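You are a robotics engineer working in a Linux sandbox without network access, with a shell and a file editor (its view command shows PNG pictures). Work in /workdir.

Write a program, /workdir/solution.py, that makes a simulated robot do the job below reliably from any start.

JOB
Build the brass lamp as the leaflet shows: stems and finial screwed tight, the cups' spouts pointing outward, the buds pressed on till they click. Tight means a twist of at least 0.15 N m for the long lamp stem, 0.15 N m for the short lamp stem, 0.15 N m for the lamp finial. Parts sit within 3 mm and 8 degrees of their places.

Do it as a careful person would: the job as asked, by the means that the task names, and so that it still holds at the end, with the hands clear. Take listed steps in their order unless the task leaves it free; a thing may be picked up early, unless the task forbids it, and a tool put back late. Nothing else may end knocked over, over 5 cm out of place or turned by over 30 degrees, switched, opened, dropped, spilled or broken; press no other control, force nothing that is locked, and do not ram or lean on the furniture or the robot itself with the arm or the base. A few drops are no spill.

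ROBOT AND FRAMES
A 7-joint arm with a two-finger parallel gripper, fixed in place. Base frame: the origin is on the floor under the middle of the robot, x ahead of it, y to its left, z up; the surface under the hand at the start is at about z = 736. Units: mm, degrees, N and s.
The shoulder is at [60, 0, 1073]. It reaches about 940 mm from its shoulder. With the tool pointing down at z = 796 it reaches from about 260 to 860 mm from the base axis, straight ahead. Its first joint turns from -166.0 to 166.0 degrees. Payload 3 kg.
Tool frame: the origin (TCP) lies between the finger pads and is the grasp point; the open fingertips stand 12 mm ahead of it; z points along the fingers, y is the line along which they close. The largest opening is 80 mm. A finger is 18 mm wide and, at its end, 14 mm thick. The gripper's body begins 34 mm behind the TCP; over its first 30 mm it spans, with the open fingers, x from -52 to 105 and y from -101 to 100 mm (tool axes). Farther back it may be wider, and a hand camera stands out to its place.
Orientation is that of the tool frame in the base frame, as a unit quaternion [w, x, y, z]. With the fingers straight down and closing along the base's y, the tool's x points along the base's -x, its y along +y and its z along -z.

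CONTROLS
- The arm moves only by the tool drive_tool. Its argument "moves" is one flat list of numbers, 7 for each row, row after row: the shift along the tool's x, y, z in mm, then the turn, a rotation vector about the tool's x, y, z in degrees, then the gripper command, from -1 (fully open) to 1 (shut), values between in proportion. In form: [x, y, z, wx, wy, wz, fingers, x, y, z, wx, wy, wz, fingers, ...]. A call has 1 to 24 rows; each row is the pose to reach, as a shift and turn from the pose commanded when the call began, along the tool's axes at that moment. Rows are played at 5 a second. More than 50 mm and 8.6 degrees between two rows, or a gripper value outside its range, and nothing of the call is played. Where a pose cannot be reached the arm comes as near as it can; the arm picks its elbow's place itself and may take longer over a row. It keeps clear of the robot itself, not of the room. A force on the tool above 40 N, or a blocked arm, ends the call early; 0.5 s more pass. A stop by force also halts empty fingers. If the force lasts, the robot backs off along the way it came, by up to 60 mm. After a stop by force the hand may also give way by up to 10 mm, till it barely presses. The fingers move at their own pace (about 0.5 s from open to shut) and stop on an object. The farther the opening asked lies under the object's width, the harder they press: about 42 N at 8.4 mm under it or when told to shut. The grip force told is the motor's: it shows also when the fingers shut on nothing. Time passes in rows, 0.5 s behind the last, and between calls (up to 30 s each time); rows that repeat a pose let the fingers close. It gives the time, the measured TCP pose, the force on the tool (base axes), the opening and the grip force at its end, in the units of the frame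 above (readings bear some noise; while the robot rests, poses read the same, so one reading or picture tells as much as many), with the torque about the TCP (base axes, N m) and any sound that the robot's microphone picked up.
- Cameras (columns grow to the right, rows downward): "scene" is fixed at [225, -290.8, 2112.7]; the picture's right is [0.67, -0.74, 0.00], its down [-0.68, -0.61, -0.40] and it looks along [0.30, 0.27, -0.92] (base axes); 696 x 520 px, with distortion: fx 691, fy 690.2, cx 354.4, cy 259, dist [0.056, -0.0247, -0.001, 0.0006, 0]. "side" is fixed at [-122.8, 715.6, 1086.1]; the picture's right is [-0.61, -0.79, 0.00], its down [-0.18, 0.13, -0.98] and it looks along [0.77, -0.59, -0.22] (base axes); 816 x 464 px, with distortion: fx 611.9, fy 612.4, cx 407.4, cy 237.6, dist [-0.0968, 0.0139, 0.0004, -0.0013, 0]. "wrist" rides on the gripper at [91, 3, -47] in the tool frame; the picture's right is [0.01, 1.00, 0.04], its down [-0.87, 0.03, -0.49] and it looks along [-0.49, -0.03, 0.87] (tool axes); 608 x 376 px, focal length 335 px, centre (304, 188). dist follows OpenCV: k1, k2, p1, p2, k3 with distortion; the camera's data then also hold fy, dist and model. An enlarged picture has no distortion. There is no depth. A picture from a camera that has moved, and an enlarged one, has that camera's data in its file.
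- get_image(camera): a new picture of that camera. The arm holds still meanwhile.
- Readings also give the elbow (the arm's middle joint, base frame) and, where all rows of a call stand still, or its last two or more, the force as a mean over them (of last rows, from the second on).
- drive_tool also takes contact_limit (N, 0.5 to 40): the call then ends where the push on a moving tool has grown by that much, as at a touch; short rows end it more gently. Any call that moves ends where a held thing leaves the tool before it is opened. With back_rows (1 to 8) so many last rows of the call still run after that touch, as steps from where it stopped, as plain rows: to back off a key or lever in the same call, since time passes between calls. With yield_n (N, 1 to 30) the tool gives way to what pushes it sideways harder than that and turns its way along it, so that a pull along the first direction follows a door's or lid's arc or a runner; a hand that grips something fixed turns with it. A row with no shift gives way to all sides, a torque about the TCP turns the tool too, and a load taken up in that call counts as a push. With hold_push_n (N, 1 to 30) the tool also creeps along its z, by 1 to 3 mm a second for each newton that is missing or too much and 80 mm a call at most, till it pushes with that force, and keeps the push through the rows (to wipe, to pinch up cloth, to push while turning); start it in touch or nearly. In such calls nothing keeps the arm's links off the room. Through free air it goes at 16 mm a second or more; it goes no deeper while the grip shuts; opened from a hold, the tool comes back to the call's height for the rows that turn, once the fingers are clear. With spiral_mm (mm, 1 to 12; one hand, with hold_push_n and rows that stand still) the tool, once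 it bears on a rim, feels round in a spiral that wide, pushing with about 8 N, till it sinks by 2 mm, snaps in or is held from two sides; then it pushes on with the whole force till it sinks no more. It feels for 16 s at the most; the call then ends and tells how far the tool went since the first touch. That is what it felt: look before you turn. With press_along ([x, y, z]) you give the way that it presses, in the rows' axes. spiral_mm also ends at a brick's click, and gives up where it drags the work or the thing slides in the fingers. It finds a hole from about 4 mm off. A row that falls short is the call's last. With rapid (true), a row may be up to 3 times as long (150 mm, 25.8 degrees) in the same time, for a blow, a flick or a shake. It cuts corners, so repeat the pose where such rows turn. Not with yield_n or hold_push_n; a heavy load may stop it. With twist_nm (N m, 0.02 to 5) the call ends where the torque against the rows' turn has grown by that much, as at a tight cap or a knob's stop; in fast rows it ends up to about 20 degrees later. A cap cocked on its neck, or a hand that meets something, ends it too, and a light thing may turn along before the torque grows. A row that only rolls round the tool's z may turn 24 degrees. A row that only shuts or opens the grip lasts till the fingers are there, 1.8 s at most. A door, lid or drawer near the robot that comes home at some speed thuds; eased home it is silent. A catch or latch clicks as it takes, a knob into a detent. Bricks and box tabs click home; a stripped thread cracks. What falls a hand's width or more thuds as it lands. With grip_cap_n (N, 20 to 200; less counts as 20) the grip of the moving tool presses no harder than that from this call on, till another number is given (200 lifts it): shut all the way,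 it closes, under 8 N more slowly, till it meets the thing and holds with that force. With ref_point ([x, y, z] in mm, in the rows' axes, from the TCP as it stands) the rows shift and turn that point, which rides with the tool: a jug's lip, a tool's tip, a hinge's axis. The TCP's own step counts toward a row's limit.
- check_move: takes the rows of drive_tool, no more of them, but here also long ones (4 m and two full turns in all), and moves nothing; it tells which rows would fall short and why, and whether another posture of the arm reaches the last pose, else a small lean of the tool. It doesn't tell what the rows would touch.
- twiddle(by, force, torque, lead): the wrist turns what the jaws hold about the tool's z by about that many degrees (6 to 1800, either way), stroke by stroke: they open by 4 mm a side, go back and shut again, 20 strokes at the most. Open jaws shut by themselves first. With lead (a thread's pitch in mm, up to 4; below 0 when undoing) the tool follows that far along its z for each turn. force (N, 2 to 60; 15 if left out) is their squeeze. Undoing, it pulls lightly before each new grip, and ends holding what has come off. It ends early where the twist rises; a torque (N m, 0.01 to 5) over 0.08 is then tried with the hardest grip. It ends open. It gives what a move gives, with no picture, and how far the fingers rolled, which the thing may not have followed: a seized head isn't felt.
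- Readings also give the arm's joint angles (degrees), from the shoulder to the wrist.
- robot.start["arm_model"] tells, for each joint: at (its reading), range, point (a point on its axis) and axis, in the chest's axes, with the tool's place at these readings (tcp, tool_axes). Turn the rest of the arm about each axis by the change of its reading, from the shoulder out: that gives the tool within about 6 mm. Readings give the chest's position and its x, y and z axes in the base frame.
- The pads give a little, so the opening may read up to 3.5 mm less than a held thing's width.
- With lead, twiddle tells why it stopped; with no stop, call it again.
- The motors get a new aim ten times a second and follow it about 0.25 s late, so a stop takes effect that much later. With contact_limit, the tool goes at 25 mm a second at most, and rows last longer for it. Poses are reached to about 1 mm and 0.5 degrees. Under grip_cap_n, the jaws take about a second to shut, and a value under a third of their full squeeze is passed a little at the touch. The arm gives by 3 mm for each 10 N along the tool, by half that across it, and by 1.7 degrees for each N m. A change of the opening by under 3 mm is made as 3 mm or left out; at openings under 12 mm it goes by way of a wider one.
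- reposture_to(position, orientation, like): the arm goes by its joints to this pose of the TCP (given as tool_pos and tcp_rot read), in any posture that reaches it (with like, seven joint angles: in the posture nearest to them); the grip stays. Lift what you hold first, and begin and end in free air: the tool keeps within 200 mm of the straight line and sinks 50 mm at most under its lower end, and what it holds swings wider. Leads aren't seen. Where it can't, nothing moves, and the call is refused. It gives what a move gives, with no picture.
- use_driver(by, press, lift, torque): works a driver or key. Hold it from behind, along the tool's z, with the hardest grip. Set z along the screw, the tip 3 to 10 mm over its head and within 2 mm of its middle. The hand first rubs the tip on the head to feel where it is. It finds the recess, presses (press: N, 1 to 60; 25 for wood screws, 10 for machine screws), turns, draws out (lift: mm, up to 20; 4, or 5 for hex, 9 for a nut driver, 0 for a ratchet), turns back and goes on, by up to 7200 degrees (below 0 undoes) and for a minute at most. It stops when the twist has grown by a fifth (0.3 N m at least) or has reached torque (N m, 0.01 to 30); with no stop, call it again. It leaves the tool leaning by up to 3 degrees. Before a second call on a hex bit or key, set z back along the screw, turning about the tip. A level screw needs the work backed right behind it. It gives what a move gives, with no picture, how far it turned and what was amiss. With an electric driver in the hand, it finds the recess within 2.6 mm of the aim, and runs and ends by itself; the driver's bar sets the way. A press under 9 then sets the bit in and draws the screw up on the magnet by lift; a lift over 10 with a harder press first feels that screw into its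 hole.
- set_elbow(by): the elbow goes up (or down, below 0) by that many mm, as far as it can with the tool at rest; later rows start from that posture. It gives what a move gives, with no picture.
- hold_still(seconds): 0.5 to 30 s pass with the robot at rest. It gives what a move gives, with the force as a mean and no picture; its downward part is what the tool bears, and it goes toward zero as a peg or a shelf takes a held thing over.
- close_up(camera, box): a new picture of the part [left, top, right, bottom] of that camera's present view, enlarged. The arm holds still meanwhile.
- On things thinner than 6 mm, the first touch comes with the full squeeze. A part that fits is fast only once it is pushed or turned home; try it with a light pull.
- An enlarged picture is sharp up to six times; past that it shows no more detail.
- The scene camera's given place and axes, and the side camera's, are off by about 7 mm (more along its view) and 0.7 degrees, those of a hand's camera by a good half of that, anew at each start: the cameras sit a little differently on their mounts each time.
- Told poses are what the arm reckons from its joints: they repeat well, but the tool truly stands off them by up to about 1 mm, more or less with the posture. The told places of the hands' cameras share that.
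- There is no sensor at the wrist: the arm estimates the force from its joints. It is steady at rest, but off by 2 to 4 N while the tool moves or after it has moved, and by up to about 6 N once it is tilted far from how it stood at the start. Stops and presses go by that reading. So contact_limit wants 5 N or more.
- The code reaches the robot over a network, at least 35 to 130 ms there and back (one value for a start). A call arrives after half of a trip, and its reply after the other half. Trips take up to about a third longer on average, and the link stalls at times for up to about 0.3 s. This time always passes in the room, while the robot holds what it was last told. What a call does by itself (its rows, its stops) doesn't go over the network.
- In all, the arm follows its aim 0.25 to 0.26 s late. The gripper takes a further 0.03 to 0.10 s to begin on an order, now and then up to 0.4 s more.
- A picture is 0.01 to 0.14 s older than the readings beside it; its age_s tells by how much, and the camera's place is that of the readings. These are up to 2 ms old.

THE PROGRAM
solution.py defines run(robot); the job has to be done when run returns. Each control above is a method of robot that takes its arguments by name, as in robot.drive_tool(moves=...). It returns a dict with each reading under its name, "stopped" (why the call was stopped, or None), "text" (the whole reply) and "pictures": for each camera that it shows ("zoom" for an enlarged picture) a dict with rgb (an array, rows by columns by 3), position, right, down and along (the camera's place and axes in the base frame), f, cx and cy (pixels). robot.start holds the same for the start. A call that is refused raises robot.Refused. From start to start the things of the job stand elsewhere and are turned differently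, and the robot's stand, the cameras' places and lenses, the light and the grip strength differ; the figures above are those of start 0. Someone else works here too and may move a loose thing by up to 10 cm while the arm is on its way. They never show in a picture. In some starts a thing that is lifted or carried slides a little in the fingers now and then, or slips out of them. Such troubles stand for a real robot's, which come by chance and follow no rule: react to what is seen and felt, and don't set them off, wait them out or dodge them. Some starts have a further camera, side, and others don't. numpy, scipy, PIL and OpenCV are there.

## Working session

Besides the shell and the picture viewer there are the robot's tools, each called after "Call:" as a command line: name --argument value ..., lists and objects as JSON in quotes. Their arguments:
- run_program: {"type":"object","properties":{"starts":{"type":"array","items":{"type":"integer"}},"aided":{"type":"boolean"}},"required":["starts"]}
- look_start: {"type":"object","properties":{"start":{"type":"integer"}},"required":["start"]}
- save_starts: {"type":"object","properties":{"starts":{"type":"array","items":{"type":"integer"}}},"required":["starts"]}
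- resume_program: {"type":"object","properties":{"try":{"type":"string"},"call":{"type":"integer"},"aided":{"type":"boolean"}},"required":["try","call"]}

Start 0 reads:
clock: 0.0
tool_pos: [476.6, -88.9, 994.5]
tcp_rot: [0.001, 0.001, 1.0, 0.002]
ft_force: [0.0, 0.0, 0.0]
wrist_torque: [0.0, 0.0, 0.0]
opening: 79.9
grasp_force: 0.0
joint angles: [3.1, -15.4, -15.3, 147.2, -5.1, 47.7, -8.1]
elbow: [54.0, -22.1, 1399.0]
chest position: [0.0, -0.0, 1073.1]
chest axes: [[1.0, 0.0, 0.0], [0.0, 1.0, 0.0], [0.0, 0.0, 1.0]]
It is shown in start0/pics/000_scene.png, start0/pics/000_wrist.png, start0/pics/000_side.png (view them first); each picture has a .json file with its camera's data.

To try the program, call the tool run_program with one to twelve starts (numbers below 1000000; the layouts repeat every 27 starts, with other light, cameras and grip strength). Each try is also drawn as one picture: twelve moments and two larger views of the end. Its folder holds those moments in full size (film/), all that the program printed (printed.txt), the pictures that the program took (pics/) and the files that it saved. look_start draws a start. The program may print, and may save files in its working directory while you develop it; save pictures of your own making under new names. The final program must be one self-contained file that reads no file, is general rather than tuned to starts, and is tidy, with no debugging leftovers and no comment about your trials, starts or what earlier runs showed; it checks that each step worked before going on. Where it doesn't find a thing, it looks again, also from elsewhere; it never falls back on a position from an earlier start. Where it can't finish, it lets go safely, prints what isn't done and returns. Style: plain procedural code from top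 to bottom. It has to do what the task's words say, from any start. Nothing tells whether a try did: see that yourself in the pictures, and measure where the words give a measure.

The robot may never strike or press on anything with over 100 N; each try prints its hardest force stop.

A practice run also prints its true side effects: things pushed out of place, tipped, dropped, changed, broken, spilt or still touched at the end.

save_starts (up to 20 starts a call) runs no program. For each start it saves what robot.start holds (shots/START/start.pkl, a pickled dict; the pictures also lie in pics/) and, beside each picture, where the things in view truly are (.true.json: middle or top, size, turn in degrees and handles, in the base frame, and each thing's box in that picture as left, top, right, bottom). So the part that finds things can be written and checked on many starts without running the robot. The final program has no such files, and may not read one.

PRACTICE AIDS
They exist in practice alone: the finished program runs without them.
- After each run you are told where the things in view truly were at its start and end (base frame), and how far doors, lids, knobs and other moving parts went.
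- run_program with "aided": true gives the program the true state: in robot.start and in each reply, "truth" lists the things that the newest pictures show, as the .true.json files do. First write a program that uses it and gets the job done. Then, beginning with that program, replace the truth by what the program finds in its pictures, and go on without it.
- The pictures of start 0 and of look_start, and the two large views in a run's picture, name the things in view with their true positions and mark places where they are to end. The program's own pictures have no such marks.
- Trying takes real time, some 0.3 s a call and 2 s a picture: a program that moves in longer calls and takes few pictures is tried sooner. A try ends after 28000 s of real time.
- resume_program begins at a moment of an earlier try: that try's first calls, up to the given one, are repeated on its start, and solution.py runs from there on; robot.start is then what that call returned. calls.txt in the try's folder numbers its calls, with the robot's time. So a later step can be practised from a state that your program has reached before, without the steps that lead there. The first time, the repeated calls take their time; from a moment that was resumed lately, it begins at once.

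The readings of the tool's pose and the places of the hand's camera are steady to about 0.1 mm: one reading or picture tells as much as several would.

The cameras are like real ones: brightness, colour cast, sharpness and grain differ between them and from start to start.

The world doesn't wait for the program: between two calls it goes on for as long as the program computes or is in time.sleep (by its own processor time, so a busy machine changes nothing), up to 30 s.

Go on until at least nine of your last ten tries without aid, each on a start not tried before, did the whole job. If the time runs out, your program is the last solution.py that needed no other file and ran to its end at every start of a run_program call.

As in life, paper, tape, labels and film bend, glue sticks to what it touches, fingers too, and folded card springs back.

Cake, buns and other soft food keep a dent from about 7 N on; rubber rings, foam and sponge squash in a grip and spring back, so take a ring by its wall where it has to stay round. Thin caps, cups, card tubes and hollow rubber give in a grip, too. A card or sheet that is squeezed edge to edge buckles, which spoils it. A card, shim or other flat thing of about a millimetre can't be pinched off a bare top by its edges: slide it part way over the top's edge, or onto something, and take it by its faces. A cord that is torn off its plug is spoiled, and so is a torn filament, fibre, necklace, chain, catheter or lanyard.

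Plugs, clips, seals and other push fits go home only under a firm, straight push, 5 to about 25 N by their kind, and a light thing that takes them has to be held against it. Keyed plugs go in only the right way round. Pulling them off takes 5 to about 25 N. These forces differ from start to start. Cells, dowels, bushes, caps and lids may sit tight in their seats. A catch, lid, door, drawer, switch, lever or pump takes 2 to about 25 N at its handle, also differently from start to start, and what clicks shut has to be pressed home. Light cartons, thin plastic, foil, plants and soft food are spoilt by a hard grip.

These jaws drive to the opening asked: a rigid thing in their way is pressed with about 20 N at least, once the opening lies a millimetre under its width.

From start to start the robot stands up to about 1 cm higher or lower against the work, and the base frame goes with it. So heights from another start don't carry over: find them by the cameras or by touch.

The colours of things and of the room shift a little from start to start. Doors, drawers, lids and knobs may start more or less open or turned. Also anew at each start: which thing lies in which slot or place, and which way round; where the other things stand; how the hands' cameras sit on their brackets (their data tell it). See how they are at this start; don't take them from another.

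```bash
cd /workdir && ls -laR . | head -50 && cat start0/pics/*.json
```

```text
.:
total 16
drwxr-xr-x  4 agent agent 4096 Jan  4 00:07 .
drwxr-xr-x 22 root  root  4096 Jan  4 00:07 ..
drwxr-xr-x  2 agent agent 4096 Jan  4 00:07 pics
drwxr-xr-x  3 agent agent 4096 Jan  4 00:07 start0

./pics:
total 8
drwxr-xr-x 2 agent agent 4096 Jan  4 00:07 .
drwxr-xr-x 4 agent agent 4096 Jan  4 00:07 ..

./start0:
total 12
drwxr-xr-x 3 agent agent 4096 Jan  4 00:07 .
drwxr-xr-x 4 agent agent 4096 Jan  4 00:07 ..
drwxr-xr-x 2 agent agent 4096 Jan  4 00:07 pics

./start0/pics:
total 1284
drwxr-xr-x 2 agent agent   4096 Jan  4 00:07 .
drwxr-xr-x 3 agent agent   4096 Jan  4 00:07 ..
-rw-r--r-- 1 agent agent    273 Jan  1  1970 000_scene.json
-rw-r--r-- 1 agent agent 505926 Jan  1  1970 000_scene.png
-rw-r--r-- 1 agent agent    277 Jan  1  1970 000_side.json
-rw-r--r-- 1 agent agent 518688 Jan  1  1970 000_side.png
-rw-r--r-- 1 agent agent    197 Jan  1  1970 000_wrist.json
-rw-r--r-- 1 agent agent 265955 Jan  1  1970 000_wrist.png
{"position": [225.0, -290.8, 2112.7], "right": [0.6681, -0.7441, 0.0], "down": [-0.6829, -0.6132, -0.3969], "along": [0.2954, 0.2652, -0.9178], "f": 691.0, "cx": 354.4, "cy": 259.0, "fy": 690.2, "dist": [0.056, -0.0247, -0.001, 0.0006, 0], "model": "radial", "age_s": 0.07}{"position": [-122.8, 715.6, 1086.1], "right": [-0.6081, -0.7939, 0.0], "down": [-0.1761, 0.1349, -0.9751], "along": [0.7741, -0.5929, -0.2218], "f": 611.9, "cx": 407.4, "cy": 237.6, "fy": 612.4, "dist": [-0.0968, 0.0139, 0.0004, -0.0013, 0], "model": "radial", "age_s": 0.103}{"position": [385.2, -86.7, 1040.4], "right": [-0.0093, 0.9993, -0.0355], "down": [0.8685, 0.0257, 0.495], "along": [0.4955, -0.0263, -0.8682], "f": 335.1, "cx": 304.0, "cy": 188.0, "age_s": 0.045}
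```

View /workdir/start0/pics/000_scene.png

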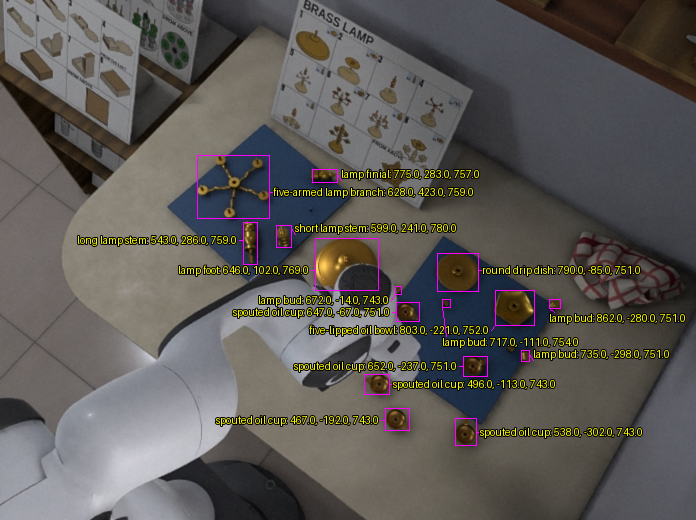

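View /workdir/start0/pics/000_wrist.png

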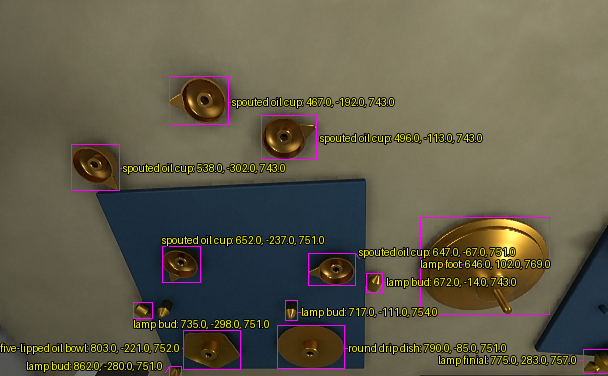

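View /workdir/start0/pics/000_side.png

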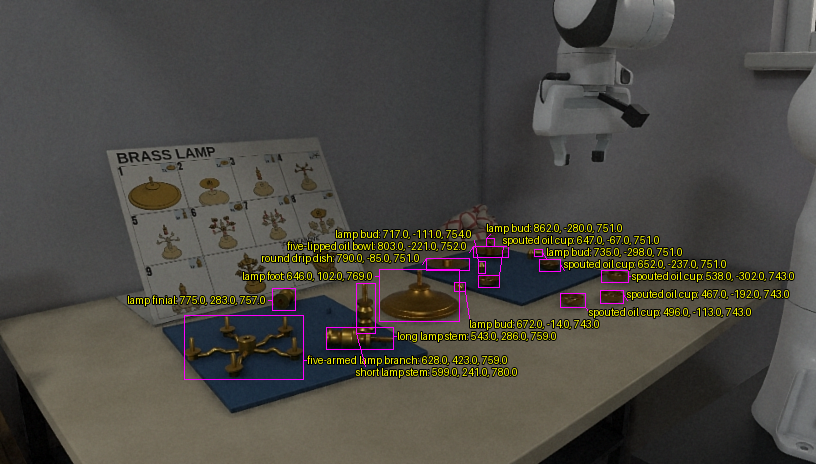

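Call:
save_starts --starts '[0,1,2,3,4,5,6,7,8,9,10,11,12,13,14,15,16,17,18,19]'

```text
shots/0: start.pkl, pics/000_scene.true.json, pics/000_wrist.true.json, pics/000_side.true.json
shots/1: start.pkl, pics/000_scene.true.json, pics/000_wrist.true.json, pics/000_side.true.json
shots/2: start.pkl, pics/000_scene.true.json, pics/000_wrist.true.json, pics/000_side.true.json
shots/3: start.pkl, pics/000_scene.true.json, pics/000_wrist.true.json, pics/000_side.true.json
shots/4: start.pkl, pics/000_scene.true.json, pics/000_wrist.true.json, pics/000_side.true.json
shots/5: start.pkl, pics/000_scene.true.json, pics/000_wrist.true.json, pics/000_side.true.json
shots/6: start.pkl, pics/000_scene.true.json, pics/000_wrist.true.json, pics/000_side.true.json
shots/7: start.pkl, pics/000_scene.true.json, pics/000_wrist.true.json, pics/000_side.true.json
shots/8: start.pkl, pics/000_scene.true.json, pics/000_wrist.true.json, pics/000_side.true.json
shots/9: start.pkl, pics/000_scene.true.json, pics/000_wrist.true.json, pics/000_side.true.json
shots/10: start.pkl, pics/000_scene.true.json, pics/000_wrist.true.json, pics/000_side.true.json
shots/11: start.pkl, pics/000_scene.true.json, pics/000_wrist.true.json, pics/000_side.true.json
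shots/12: start.pkl, pics/000_scene.true.json, pics/000_wrist.true.json, pics/000_side.true.json
shots/13: start.pkl, pics/000_scene.true.json, pics/000_wrist.true.json, pics/000_side.true.json
shots/14: start.pkl, pics/000_scene.true.json, pics/000_wrist.true.json, pics/000_side.true.json
shots/15: start.pkl, pics/000_scene.true.json, pics/000_wrist.true.json, pics/000_side.true.json
shots/16: start.pkl, pics/000_scene.true.json, pics/000_wrist.true.json, pics/000_side.true.json
shots/17: start.pkl, pics/000_scene.true.json, pics/000_wrist.true.json, pics/000_side.true.json
shots/18: start.pkl, pics/000_scene.true.json, pics/000_wrist.true.json, pics/000_side.true.json
shots/19: start.pkl, pics/000_scene.true.json, pics/000_wrist.true.json, pics/000_side.true.json
```

```bash
cd /workdir && nproc && free -g && python3 -c "import numpy, scipy, cv2, PIL; print(numpy.__version__, scipy.__version__, cv2.__version__, PIL.__version__)"; python3 --version; pip list 2>/dev/null; which gcc g++ cc
```

```text
2
               total        used        free      shared  buff/cache   available
Mem:               3           0           3           0           0           3
Swap:              0           0           0
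2.3.5 1.16.1 4.12.0 12.3.0
Python 3.13.15which: no gcc in (/usr/local/sbin:/usr/local/bin:/usr/sbin:/usr/bin:/sbin:/bin)
which: no g++ in (/usr/local/sbin:/usr/local/bin:/usr/sbin:/usr/bin:/sbin:/bin)
which: no cc in (/usr/local/sbin:/usr/local/bin:/usr/sbin:/usr/bin:/sbin:/bin)
```

Call:
save_starts --starts '[20,21,22,23,24,25,26,27,28,29]'

```text
shots/20: start.pkl, pics/000_scene.true.json, pics/000_wrist.true.json, pics/000_side.true.json
shots/21: start.pkl, pics/000_scene.true.json, pics/000_wrist.true.json, pics/000_side.true.json
shots/22: start.pkl, pics/000_scene.true.json, pics/000_wrist.true.json, pics/000_side.true.json
shots/23: start.pkl, pics/000_scene.true.json, pics/000_wrist.true.json, pics/000_side.true.json
shots/24: start.pkl, pics/000_scene.true.json, pics/000_wrist.true.json, pics/000_side.true.json
shots/25: start.pkl, pics/000_scene.true.json, pics/000_wrist.true.json, pics/000_side.true.json
shots/26: start.pkl, pics/000_scene.true.json, pics/000_wrist.true.json, pics/000_side.true.json
shots/27: start.pkl, pics/000_scene.true.json, pics/000_wrist.true.json, pics/000_side.true.json
shots/28: start.pkl, pics/000_scene.true.json, pics/000_wrist.true.json, pics/000_side.true.json
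shots/29: start.pkl, pics/000_scene.true.json, pics/000_wrist.true.json, pics/000_side.true.json
```

```bash
cd /workdir && ls shots/0/pics && python3 -c "
import json,pickle
for t in json.load(open('shots/0/pics/000_scene.true.json')): print(t)
" ; cat shots/0/pics/000_scene.true.json; python3 -c "
import pickle
d=pickle.load(open('/workdir/shots/0/start.pkl','rb'))
for k,v in d.items():
    if k!='pictures': print(k, v)
for k,v in d['pictures'].items(): print(k,{a:(b if a!='rgb' else b.shape) for a,b in v.items()})
"
```

```text
000_scene.json
000_scene.png
000_scene.true.json
000_side.json
000_side.png
000_side.true.json
000_wrist.json
000_wrist.png
000_wrist.true.json
time_s
things
{"time_s": 0.0, "things": [{"name": "lamp foot", "centre": [646.0, 102.0, 769.0], "size": [134.0, 134.0, 66.0], "yaw": 162.0, "tilt": 0, "foot_top_z": [736.0, 802.0], "box": [315, 238, 378, 290]}, {"name": "round drip dish", "centre": [790.0, -85.0, 751.0], "size": [87.0, 88.0, 15.0], "yaw": 96.0, "tilt": 0, "foot_top_z": [744.0, 759.0], "box": [437, 253, 478, 291]}, {"name": "five-armed lamp branch", "centre": [628.0, 423.0, 759.0], "size": [159.0, 152.0, 30.0], "yaw": -18.0, "tilt": 0, "foot_top_z": [743.0, 774.0], "box": [197, 155, 269, 218]}, {"name": "five-lipped oil bowl", "centre": [803.0, -221.0, 752.0], "size": [81.0, 82.0, 16.0], "yaw": 96.0, "tilt": 0, "foot_top_z": [744.0, 760.0], "box": [495, 290, 534, 325]}, {"name": "spouted oil cup", "centre": [496.0, -113.0, 743.0], "size": [51.0, 38.0, 14.0], "yaw": 113.0, "tilt": 0, "foot_top_z": [736.0, 750.0], "box": [364, 374, 389, 394]}, {"name": "spouted oil cup", "centre": [467.0, -192.0, 743.0], "size": [51.0, 38.0, 14.0], "yaw": -87.0, "tilt": 0, "foot_top_z": [736.0, 750.0], "box": [385, 408, 409, 430]}, {"name": "spouted oil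 cup", "centre": [538.0, -302.0, 743.0], "size": [51.0, 38.0, 14.0], "yaw": 34.0, "tilt": 0, "foot_top_z": [736.0, 750.0], "box": [455, 418, 476, 445]}, {"name": "spouted oil cup", "centre": [647.0, -67.0, 751.0], "size": [51.0, 38.0, 14.0], "yaw": -82.0, "tilt": 0, "foot_top_z": [744.0, 758.0], "box": [396, 302, 419, 321]}, {"name": "spouted oil cup", "centre": [652.0, -237.0, 751.0], "size": [51.0, 38.0, 14.0], "yaw": -28.0, "tilt": 0, "foot_top_z": [744.0, 758.0], "box": [463, 356, 487, 376]}, {"name": "long lamp stem", "centre": [543.0, 286.0, 759.0], "size": [30.0, 30.0, 91.0], "yaw": -133.0, "tilt": 90, "foot_top_z": [744.0, 774.0], "box": [243, 222, 257, 264]}, {"name": "short lamp stem", "centre": [599.0, 241.0, 780.0], "size": [28.0, 27.0, 72.0], "yaw": 49.0, "tilt": 0, "foot_top_z": [744.0, 816.0], "box": [276, 225, 291, 247]}, {"name": "lamp finial", "centre": [775.0, 283.0, 757.0], "size": [28.0, 27.0, 55.0], "yaw": 43.0, "tilt": 90, "foot_top_z": [744.0, 771.0], "box": [312, 169, 337, 182]}, {"name": "lamp bud", "centre": [672.0, -14.0, 743.0], "size": [15.0, 15.0, 21.0], "yaw": -14.0, "tilt": 90, "foot_top_z": [736.0, 751.0], "box": [395, 286, 401, 294]}, {"name": "lamp bud", "centre": [717.0, -111.0, 754.0], "size": [15.0, 15.0, 21.0], "yaw": 96.0, "tilt": 0, "foot_top_z": [744.0, 765.0], "box": [442, 299, 450, 307]}, {"name": "lamp bud", "centre": [862.0, -280.0, 751.0], "size": [15.0, 15.0, 21.0], "yaw": -111.0, "tilt": 90, "foot_top_z": [742.0, 760.0], "box": [549, 299, 560, 308]}, {"name": "lamp bud", "centre": [735.0, -298.0, 751.0], "size": [15.0, 15.0, 21.0], "yaw": -46.0, "tilt": 90, "foot_top_z": [742.0, 760.0], "box": [521, 350, 529, 361]}]}stopped None
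text clock: 0.0
tool_pos: [476.6, -88.9, 994.5]
tcp_rot: [0.001, 0.001, 1.0, 0.002]
ft_force: [0.0, 0.0, 0.0]
wrist_torque: [0.0, 0.0, 0.0]
opening: 79.9
grasp_force: 0.0
joint angles: [3.1, -15.4, -15.3, 147.2, -5.1, 47.7, -8.1]
elbow: [54.0, -22.1, 1399.0]
chest position: [0.0, -0.0, 1073.1]
chest axes: [[1.0, 0.0, 0.0], [0.0, 1.0, 0.0], [0.0, 0.0, 1.0]]
clock 0.0
tool_pos [476.6, -88.9, 994.5]
tcp_rot [0.001, 0.001, 1.0, 0.002]
ft_force [0.0, 0.0, 0.0]
wrist_torque [0.0, 0.0, 0.0]
opening 79.9
grasp_force 0.0
joint angles [3.1, -15.4, -15.3, 147.2, -5.1, 47.7, -8.1]
elbow [54.0, -22.1, 1399.0]
chest position [0.0, -0.0, 1073.1]
chest axes [[1.0, 0.0, 0.0], [0.0, 1.0, 0.0], [0.0, 0.0, 1.0]]
arm_model {'at': [3.08, -15.39, -15.29, 147.24, -5.11, 47.66, -8.14], 'range': [[-164.0, 164.0], [-99.0, 99.0], [-164.0, 164.0], [6.0, 174.0], [-164.0, 164.0], [-33.0, 179.0], [-209.0, 119.0]], 'point': [[60.0, 0.0, 0.0], [60.0, 0.0, 0.0], [-23.8, -4.5, 304.7], [54.0, -22.1, 325.8], [389.1, -77.3, 128.4], [389.1, -77.3, 128.4], [476.4, -89.5, 21.6]], 'axis': [[0.0, 0.0, 1.0], [-0.0536, 0.9986, 0.0], [-0.2651, -0.0142, 0.9641], [0.2021, 0.9769, 0.07], [0.733, -0.1035, -0.6723], [0.1435, 0.9897, 0.0041], [0.0022, 0.0038, -1.0]], 'slides': [False, False, False, False, False, False, False], 'tcp': [476.6, -89.1, -78.4], 'tool_axes': [[-1.0, 0.0019, -0.0022], [0.0019, 1.0, 0.0038], [0.0022, 0.0038, -1.0]]}
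scene {'position': array([ 225. , -290.8, 2112.7]), 'right': array([ 0.6681, -0.7441,  0.    ]), 'down': array([-0.6829, -0.6132, -0.3969]), 'along': array([ 0.2954,  0.2652, -0.9178]), 'f': 691.0, 'cx': 354.4, 'cy': 259.0, 'fy': 690.2, 'dist': array([ 0.056 , -0.0247, -0.001 ,  0.0006,  0.    ]), 'model': 'radial', 'age_s': 0.07, 'rgb': (520, 696, 3)}
wrist {'position': array([ 385.2,  -86.7, 1040.4]), 'right': array([-0.0093,  0.9993, -0.0355]), 'down': array([0.8685, 0.0257, 0.495 ]), 'along': array([ 0.4955, -0.0263, -0.8682]), 'f': 335.1, 'cx': 304.0, 'cy': 188.0, 'age_s': 0.045, 'rgb': (376, 608, 3)}
side {'position': array([-122.8,  715.6, 1086.1]), 'right': array([-0.6081, -0.7939,  0.    ]), 'down': array([-0.1761,  0.1349, -0.9751]), 'along': array([ 0.7741, -0.5929, -0.2218]), 'f': 611.9, 'cx': 407.4, 'cy': 237.6, 'fy': 612.4, 'dist': array([-0.0968,  0.0139,  0.0004, -0.0013,  0.    ]), 'model': 'radial', 'age_s': 0.103, 'rgb': (464, 816, 3)}
```

```bash
cd /workdir && cat > solution.py <<'EOF'
import numpy as np, time
def run(robot):
    t=time.time()
    for cam,box in [("side",[100,130,360,330]),("side",[105,150,225,250]),("side",[215,140,335,240]),("side",[120,200,240,320]),("side",[230,190,360,310]),
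                    ("scene",[270,0,480,210]),("scene",[280,0,400,100]),("scene",[360,40,480,140]),("scene",[265,80,385,170]),("scene",[345,110,465,210]),
                    ("side",[175,280,315,390]),("side",[320,260,470,360]),("side",[420,225,560,305]),("side",[520,245,650,320]),
                    ("wrist",[160,60,330,170]),("wrist",[400,200,570,330]),("wrist",[270,240,400,376]),("wrist",[120,240,250,376])]:
        r=robot.close_up(camera=cam,box=box)
        print(r['text'], {k:(v if k!='rgb' else v.shape) for k,v in r['pictures']['zoom'].items()}, time.time()-t)
    print(r.keys())
EOF
python3 - <<'EOF'
import json,glob
for s in range(30):
    seen={}
    for c in ['scene','wrist','side']:
        try: T=json.load(open(f'/workdir/shots/{s}/pics/000_{c}.true.json'))['things']
        except Exception as e: print('no',c); continue
        for t in T: seen[(t['name'],tuple(t['centre']))]=t
    print('start',s)
    for k in sorted(seen):
        t=seen[k]; print('   ',t['name'],t['centre'],t['size'],t['yaw'],t['tilt'],t['foot_top_z'])
    if s==4: break
EOF
```

```text
start 0
    five-armed lamp branch [628.0, 423.0, 759.0] [159.0, 152.0, 30.0] -18.0 0 [743.0, 774.0]
    five-lipped oil bowl [803.0, -221.0, 752.0] [81.0, 82.0, 16.0] 96.0 0 [744.0, 760.0]
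    lamp bud [672.0, -14.0, 743.0] [15.0, 15.0, 21.0] -14.0 90 [736.0, 751.0]
    lamp bud [717.0, -111.0, 754.0] [15.0, 15.0, 21.0] 96.0 0 [744.0, 765.0]
    lamp bud [735.0, -298.0, 751.0] [15.0, 15.0, 21.0] -46.0 90 [742.0, 760.0]
    lamp bud [862.0, -280.0, 751.0] [15.0, 15.0, 21.0] -111.0 90 [742.0, 760.0]
    lamp finial [775.0, 283.0, 757.0] [28.0, 27.0, 55.0] 43.0 90 [744.0, 771.0]
    lamp foot [646.0, 102.0, 769.0] [134.0, 134.0, 66.0] 162.0 0 [736.0, 802.0]
    long lamp stem [543.0, 286.0, 759.0] [30.0, 30.0, 91.0] -133.0 90 [744.0, 774.0]
    round drip dish [790.0, -85.0, 751.0] [87.0, 88.0, 15.0] 96.0 0 [744.0, 759.0]
    short lamp stem [599.0, 241.0, 780.0] [28.0, 27.0, 72.0] 49.0 0 [744.0, 816.0]
    spouted oil cup [467.0, -192.0, 743.0] [51.0, 38.0, 14.0] -87.0 0 [736.0, 750.0]
    spouted oil cup [496.0, -113.0, 743.0] [51.0, 38.0, 14.0] 113.0 0 [736.0, 750.0]
    spouted oil cup [538.0, -302.0, 743.0] [51.0, 38.0, 14.0] 34.0 0 [736.0, 750.0]
    spouted oil cup [647.0, -67.0, 751.0] [51.0, 38.0, 14.0] -82.0 0 [744.0, 758.0]
    spouted oil cup [652.0, -237.0, 751.0] [51.0, 38.0, 14.0] -28.0 0 [744.0, 758.0]
start 1
    five-armed lamp branch [565.0, 337.0, 757.0] [159.0, 152.0, 30.0] 158.0 0 [742.0, 773.0]
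    five-lipped oil bowl [830.0, -277.0, 751.0] [81.0, 82.0, 16.0] 108.0 0 [743.0, 759.0]
    lamp bud [585.0, -38.0, 742.0] [15.0, 15.0, 21.0] 26.0 90 [733.0, 751.0]
    lamp bud [690.0, -278.0, 750.0] [15.0, 15.0, 21.0] -23.0 90 [743.0, 758.0]
    lamp bud [720.0, -171.0, 753.0] [15.0, 15.0, 21.0] 106.0 0 [743.0, 764.0]
    lamp bud [733.0, -219.0, 753.0] [15.0, 15.0, 21.0] 106.0 0 [743.0, 764.0]
    lamp finial [764.0, 82.0, 748.0] [28.0, 27.0, 55.0] 55.0 90 [734.0, 762.0]
    lamp foot [601.0, 64.0, 768.0] [134.0, 134.0, 66.0] -68.0 0 [735.0, 801.0]
    long lamp stem [507.0, 188.0, 758.0] [30.0, 30.0, 91.0] 90.0 90 [743.0, 773.0]
    round drip dish [773.0, -84.0, 750.0] [87.0, 88.0, 15.0] 106.0 0 [743.0, 758.0]
    short lamp stem [607.0, 235.0, 779.0] [28.0, 27.0, 72.0] 114.0 0 [743.0, 815.0]
    spouted oil cup [491.0, -244.0, 742.0] [51.0, 38.0, 14.0] 49.0 0 [735.0, 749.0]
    spouted oil cup [506.0, -347.0, 742.0] [51.0, 38.0, 14.0] 74.0 0 [735.0, 749.0]
    spouted oil cup [538.0, -145.0, 750.0] [51.0, 38.0, 14.0] -79.0 0 [743.0, 757.0]
    spouted oil cup [620.0, -151.0, 750.0] [51.0, 38.0, 14.0] -100.0 0 [743.0, 757.0]
    spouted oil cup [709.0, -374.0, 742.0] [51.0, 38.0, 14.0] -9.0 0 [735.0, 749.0]
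start 2
    five-armed lamp branch [766.0, -93.0, 763.0] [159.0, 152.0, 30.0] -134.0 0 [747.0, 778.0]
    five-lipped oil bowl [450.0, -773.0, 756.0] [81.0, 82.0, 16.0] 168.0 0 [748.0, 764.0]
    lamp bud [304.0, -695.0, 755.0] [15.0, 15.0, 21.0] -122.0 90 [748.0, 763.0]
    lamp bud [374.0, -749.0, 755.0] [15.0, 15.0, 21.0] 33.0 90 [748.0, 763.0]
    lamp bud [389.0, -698.0, 755.0] [15.0, 15.0, 21.0] 22.0 90 [748.0, 763.0]
    lamp bud [448.0, -406.0, 747.0] [15.0, 15.0, 21.0] 115.0 90 [738.0, 756.0]
    lamp finial [781.0, -263.0, 761.0] [28.0, 27.0, 55.0] 148.0 90 [748.0, 775.0]
    lamp foot [537.0, -364.0, 773.0] [134.0, 134.0, 66.0] 57.0 0 [740.0, 806.0]
    long lamp stem [529.0, -232.0, 755.0] [30.0, 30.0, 91.0] 81.0 90 [740.0, 770.0]
    round drip dish [515.0, -606.0, 755.0] [87.0, 88.0, 15.0] 51.0 0 [748.0, 763.0]
    short lamp stem [625.0, -242.0, 760.0] [28.0, 27.0, 72.0] 55.0 92 [746.0, 775.0]
    spouted oil cup [184.0, -517.0, 747.0] [51.0, 38.0, 14.0] 70.0 0 [740.0, 754.0]
    spouted oil cup [226.0, -610.0, 755.0] [51.0, 38.0, 14.0] 60.0 0 [748.0, 762.0]
    spouted oil cup [324.0, -627.0, 755.0] [51.0, 38.0, 14.0] 9.0 0 [748.0, 762.0]
    spouted oil cup [351.0, -440.0, 755.0] [51.0, 38.0, 14.0] 60.0 0 [748.0, 762.0]
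    spouted oil cup [426.0, -495.0, 755.0] [51.0, 38.0, 14.0] 44.0 0 [748.0, 762.0]
start 3
    five-armed lamp branch [157.0, 785.0, 767.0] [159.0, 152.0, 30.0] 165.0 0 [752.0, 783.0]
    five-lipped oil bowl [790.0, 424.0, 761.0] [81.0, 82.0, 16.0] 142.0 0 [753.0, 769.0]
    lamp bud [612.0, 468.0, 763.0] [15.0, 15.0, 21.0] 142.0 0 [753.0, 774.0]
    lamp bud [651.0, 437.0, 763.0] [15.0, 15.0, 21.0] 142.0 0 [753.0, 774.0]
    lamp bud [691.0, 406.0, 763.0] [15.0, 15.0, 21.0] 142.0 0 [753.0, 774.0]
    lamp bud [803.0, 289.0, 752.0] [15.0, 15.0, 21.0] -59.0 90 [741.0, 762.0]
    lamp finial [351.0, 731.0, 766.0] [28.0, 27.0, 55.0] 133.0 90 [752.0, 780.0]
    lamp foot [418.0, 464.0, 778.0] [134.0, 134.0, 66.0] 33.0 0 [745.0, 811.0]
    long lamp stem [373.0, 566.0, 760.0] [30.0, 30.0, 91.0] -27.0 90 [743.0, 776.0]
    round drip dish [683.0, 508.0, 760.0] [87.0, 88.0, 15.0] 142.0 0 [753.0, 768.0]
    short lamp stem [254.0, 677.0, 765.0] [28.0, 27.0, 72.0] 54.0 92 [750.0, 779.0]
    spouted oil cup [538.0, 222.0, 752.0] [51.0, 38.0, 14.0] 106.0 0 [745.0, 759.0]
    spouted oil cup [579.0, 315.0, 760.0] [51.0, 38.0, 14.0] -145.0 0 [753.0, 767.0]
    spouted oil cup [584.0, 390.0, 760.0] [51.0, 38.0, 14.0] -122.0 0 [753.0, 767.0]
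    spouted oil cup [706.0, 129.0, 752.0] [51.0, 38.0, 14.0] -55.0 0 [745.0, 759.0]
    spouted oil cup [802.0, 240.0, 752.0] [51.0, 38.0, 14.0] 39.0 0 [745.0, 759.0]
start 4
    five-armed lamp branch [304.0, 794.0, 760.0] [159.0, 152.0, 30.0] 72.0 0 [745.0, 776.0]
    five-lipped oil bowl [822.0, 325.0, 754.0] [81.0, 82.0, 16.0] -5.0 0 [746.0, 762.0]
    lamp bud [511.0, 372.0, 753.0] [15.0, 15.0, 21.0] 80.0 90 [746.0, 761.0]
    lamp bud [633.0, 426.0, 756.0] [15.0, 15.0, 21.0] 131.0 0 [746.0, 767.0]
    lamp bud [645.0, 352.0, 753.0] [15.0, 15.0, 21.0] 49.0 90 [746.0, 761.0]
    lamp bud [756.0, 256.0, 753.0] [15.0, 15.0, 21.0] -111.0 90 [746.0, 761.0]
    lamp finial [524.0, 615.0, 751.0] [28.0, 27.0, 55.0] 175.0 90 [737.0, 765.0]
    lamp foot [470.0, 503.0, 771.0] [134.0, 134.0, 66.0] 127.0 0 [738.0, 804.0]
    long lamp stem [293.0, 587.0, 761.0] [30.0, 30.0, 91.0] 43.0 90 [746.0, 776.0]
    round drip dish [710.0, 450.0, 753.0] [87.0, 88.0, 15.0] 131.0 0 [746.0, 761.0]
    short lamp stem [328.0, 655.0, 782.0] [28.0, 27.0, 72.0] 88.0 0 [746.0, 818.0]
    spouted oil cup [445.0, 250.0, 745.0] [51.0, 38.0, 14.0] 126.0 0 [738.0, 752.0]
    spouted oil cup [565.0, 174.0, 745.0] [51.0, 38.0, 14.0] -76.0 0 [738.0, 752.0]
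    spouted oil cup [587.0, 297.0, 753.0] [51.0, 38.0, 14.0] -21.0 0 [746.0, 760.0]
    spouted oil cup [656.0, 237.0, 753.0] [51.0, 38.0, 14.0] -30.0 0 [746.0, 760.0]
    spouted oil cup [781.0, 159.0, 745.0] [51.0, 38.0, 14.0] -19.0 0 [738.0, 752.0]
```

Call:
run_program --starts '[0]'

```text
start 0: the program ran to its end; ended at 2 s after 18 calls; force stops 0; side effects: none; picture: runs/003_start0/film.png
truly, at the start (base frame, mm): lamp foot middle [646.0, 102.0, 769.0], turned 162.0 degrees; round drip dish middle [790.0, -85.0, 751.0], turned 96.0 degrees; five-armed lamp branch middle [628.0, 423.0, 759.0], turned -18.0 degrees; five-lipped oil bowl middle [803.0, -221.0, 752.0], turned 96.0 degrees; spouted oil cup middle [496.0, -113.0, 743.0], turned 113.0 degrees; spouted oil cup middle [467.0, -192.0, 743.0], turned -87.0 degrees; spouted oil cup middle [538.0, -302.0, 743.0], turned 34.0 degrees; spouted oil cup middle [647.0, -67.0, 751.0], turned -82.0 degrees; spouted oil cup middle [652.0, -237.0, 751.0], turned -28.0 degrees; long lamp stem middle [543.0, 286.0, 759.0], turned -133.0 degrees; short lamp stem middle [599.0, 241.0, 780.0], turned 49.0 degrees; lamp finial middle [775.0, 283.0, 757.0], turned 43.0 degrees; lamp bud middle [672.0, -14.0, 743.0], turned -14.0 degrees; lamp bud middle [717.0, -111.0, 754.0], turned 96.0 degrees; lamp bud middle [862.0, -280.0, 751.0], turned -111.0 degrees; lamp bud middle [735.0, -298.0, 751.0], turned -46.0 degrees
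truly, at the end (base frame, mm): lamp foot middle [646.0, 102.0, 769.0], turned 162.0 degrees; round drip dish middle [790.0, -85.0, 751.0], turned 96.0 degrees; five-armed lamp branch middle [628.0, 423.0, 759.0], turned -18.0 degrees; five-lipped oil bowl middle [803.0, -221.0, 752.0], turned 96.0 degrees; spouted oil cup middle [496.0, -113.0, 743.0], turned 113.0 degrees; spouted oil cup middle [467.0, -192.0, 743.0], turned -87.0 degrees; spouted oil cup middle [538.0, -302.0, 743.0], turned 34.0 degrees; spouted oil cup middle [647.0, -67.0, 751.0], turned -82.0 degrees; spouted oil cup middle [652.0, -237.0, 751.0], turned -28.0 degrees; long lamp stem middle [543.0, 286.0, 759.0], turned -133.0 degrees; short lamp stem middle [599.0, 241.0, 780.0], turned 49.0 degrees; lamp finial middle [775.0, 283.0, 757.0], turned 43.0 degrees; lamp bud middle [672.0, -14.0, 743.0], turned -14.0 degrees; lamp bud middle [717.0, -111.0, 754.0], turned 96.0 degrees; lamp bud middle [862.0, -280.0, 751.0], turned -111.0 degrees; lamp bud middle [735.0, -298.0, 751.0], turned -46.0 degrees
-0.1761,  0.1349, -0.9751]), 'along': array([ 0.7741, -0.5929, -0.2218]), 'f': 2492.9, 'cx': 1078.6, 'cy': -173.2, 'age_s': 0.09, 'rgb': (459, 816, 3)} 8.023259162902832
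4.56 times; it has an f, cx and cy of its own {'position': array([-122.8,  715.6, 1086.1]), 'right': array([-0.6081, -0.7939,  0.    ]), 'down': array([-0.1761,  0.1349, -0.9751]), 'along': array([ 0.7741, -0.5929, -0.2218]), 'f': 2792.2, 'cx': 464.6, 'cy': -102.3, 'age_s': 0.067, 'rgb': (459, 816, 3)} 8.66632866859436
5.70 times; it has an f, cx and cy of its own {'position': array([-122.8,  715.6, 1086.1]), 'right': array([-0.6081, -0.7939,  0.    ]), 'down': array([-0.1761,  0.1349, -0.9751]), 'along': array([ 0.7741, -0.5929, -0.2218]), 'f': 3485.7, 'cx': -66.2, 'cy': 72.2, 'age_s': 0.09, 'rgb': (459, 816, 3)} 9.324600219726562
6.01 times; it has an f, cx and cy of its own {'position': array([-122.8,  715.6, 1086.1]), 'right': array([-0.6081, -0.7939,  0.    ]), 'down': array([-0.1761,  0.1349, -0.9751]), 'along': array([ 0.7741, -0.5929, -0.2218]), 'f': 3674.6, 'cx': -673.7, 'cy': -44.6, 'age_s': 0.057, 'rgb': (459, 816, 3)} 9.938521385192871
3.42 times; it has an f, cx and cy of its own {'position': array([ 385.2,  -86.7, 1040.3]), 'right': array([-0.0094,  0.9993, -0.0356]), 'down': array([0.8685, 0.0257, 0.4949]), 'along': array([ 0.4955, -0.0263, -0.8682]), 'f': 1145.5, 'cx': 505.7, 'cy': 437.5, 'age_s': 0.022, 'rgb': (376, 608, 3)} 10.343632221221924
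2.89 times; it has an f, cx and cy of its own {'position': array([ 385.2,  -86.7, 1040.3]), 'right': array([-0.0094,  0.9993, -0.0356]), 'down': array([0.8685, 0.0257, 0.4949]), 'along': array([ 0.4955, -0.0263, -0.8682]), 'f': 969.3, 'cx': -219.5, 'cy': -34.7, 'age_s': 0.032, 'rgb': (376, 608, 3)} 10.761524200439453
2.76 times; it has an f, cx and cy of its own {'position': array([ 385.2,  -86.7, 1040.3]), 'right': array([-0.0093,  0.9993, -0.0356]), 'down': array([0.8685, 0.0257, 0.4949]), 'along': array([ 0.4955, -0.0263, -0.8682]), 'f': 926.5, 'cx': 218.3, 'cy': -143.8, 'age_s': 0.022, 'rgb': (376, 608, 3)} 11.190696954727173
2.76 times; it has an f, cx and cy of its own {'position': array([ 385.2,  -86.7, 1040.3]), 'right': array([-0.0093,  0.9993, -0.0356]), 'down': array([0.8685, 0.0257, 0.4949]), 'along': array([ 0.4955, -0.0263, -0.8682]), 'f': 926.5, 'cx': 633.0, 'cy': -143.8, 'age_s': 0.022, 'rgb': (376, 608, 3)} 11.569025039672852
dict_keys(['stopped', 'text', '2.76 times; it has an f, cx and cy of its own', 'pictures'])
```

```bash
cd /workdir && ls -R runs/003_start0 | head -80; cat runs/003_start0/calls.txt; head -c 1500 runs/003_start0/printed.txt
```

```text
runs/003_start0:
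calls.txt
film
film.png
pics
printed.txt
solution.py

runs/003_start0/film:
00_0s.png
01_0s.png
02_0s.png
03_0s.png
04_0s.png
05_0s.png
06_2s.png
07_2s.png
08_2s.png
09_2s.png
10_2s.png
11_2s.png

runs/003_start0/pics:
000_scene.json
000_scene.png
000_side.json
000_side.png
000_wrist.json
000_wrist.png
001_zoom.json
001_zoom.png
002_zoom.json
002_zoom.png
003_zoom.json
003_zoom.png
004_zoom.json
004_zoom.png
005_zoom.json
005_zoom.png
006_zoom.json
006_zoom.png
007_zoom.json
007_zoom.png
008_zoom.json
008_zoom.png
009_zoom.json
009_zoom.png
010_zoom.json
010_zoom.png
011_zoom.json
011_zoom.png
012_zoom.json
012_zoom.png
013_zoom.json
013_zoom.png
014_zoom.json
014_zoom.png
015_zoom.json
015_zoom.png
016_zoom.json
016_zoom.png
017_zoom.json
017_zoom.png
018_zoom.json
018_zoom.png
1 0.1 s close_up
2 0.2 s close_up
3 0.3 s close_up
4 0.4 s close_up
5 0.5 s close_up
6 0.6 s close_up
7 0.7 s close_up
8 0.8 s close_up
9 0.9 s close_up
10 1.0 s close_up
11 1.1 s close_up
12 1.2 s close_up
13 1.3 s close_up
14 1.4 s close_up
15 1.5 s close_up
16 1.6 s close_up
17 1.7 s close_up
18 1.8 s close_up
2.24 times; it has an f, cx and cy of its own {'position': array([-122.8,  715.6, 1086.1]), 'right': array([-0.6081, -0.7939,  0.    ]), 'down': array([-0.1761,  0.1349, -0.9751]), 'along': array([ 0.7741, -0.5929, -0.2218]), 'f': 1368.6, 'cx': 813.7, 'cy': 247.2, 'age_s': 0.117, 'rgb': (459, 816, 3)} 1.5540900230407715
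4.48 times; it has an f, cx and cy of its own {'position': array([-122.8,  715.6, 1086.1]), 'right': array([-0.6081, -0.7939,  0.    ]), 'down': array([-0.1761,  0.1349, -0.9751]), 'along': array([ 0.7741, -0.5929, -0.2218]), 'f': 2741.7, 'cx': 1513.7, 'cy': 402.4, 'age_s': 0.093, 'rgb': (459, 816, 3)} 2.2082951068878174
4.54 times; it has an f, cx and cy of its own {'position': array([-122.8,  715.6, 1086.1]), 'right': array([-0.6081, -0.7939,  0.    ]), 'down': array([-0.1761,  0.1349, -0.9751]), 'along': array([ 0.7741, -0.5929, -0.2218]), 'f': 2780.1, 'cx': 1014.3, 'cy': 448.1, 'age_s': 0.07, 'rgb': (459, 816, 3)} 2.8916938304901123
3.75 times; it has an f, cx and cy of its own {'position': array([-122.8,  715.6, 1086.1]), 'right': array([-0.6081, -0.7939,  0.    ]), 'down': array([-0.1761,  0.1349, -0.9751]), 'along': array([ 0.7741, -0.5929, -0.2218]), 'f': 2292.1, 'cx': 1273.4, 'cy': 143.9, 'age_s': 0.093, 'rgb': (459, 816, 3)} 3.5216586589813232
3.80 times; it has an f, cx and cy of its own {'position': array([-122.8,  715.6, 1086.1]), 'right': array([-0.6081, -0.7939,  0.    ]), 'down': array([-0.1761,  0.1349, -0.9751]), 'along': array([ 0.7741, -0.5
```

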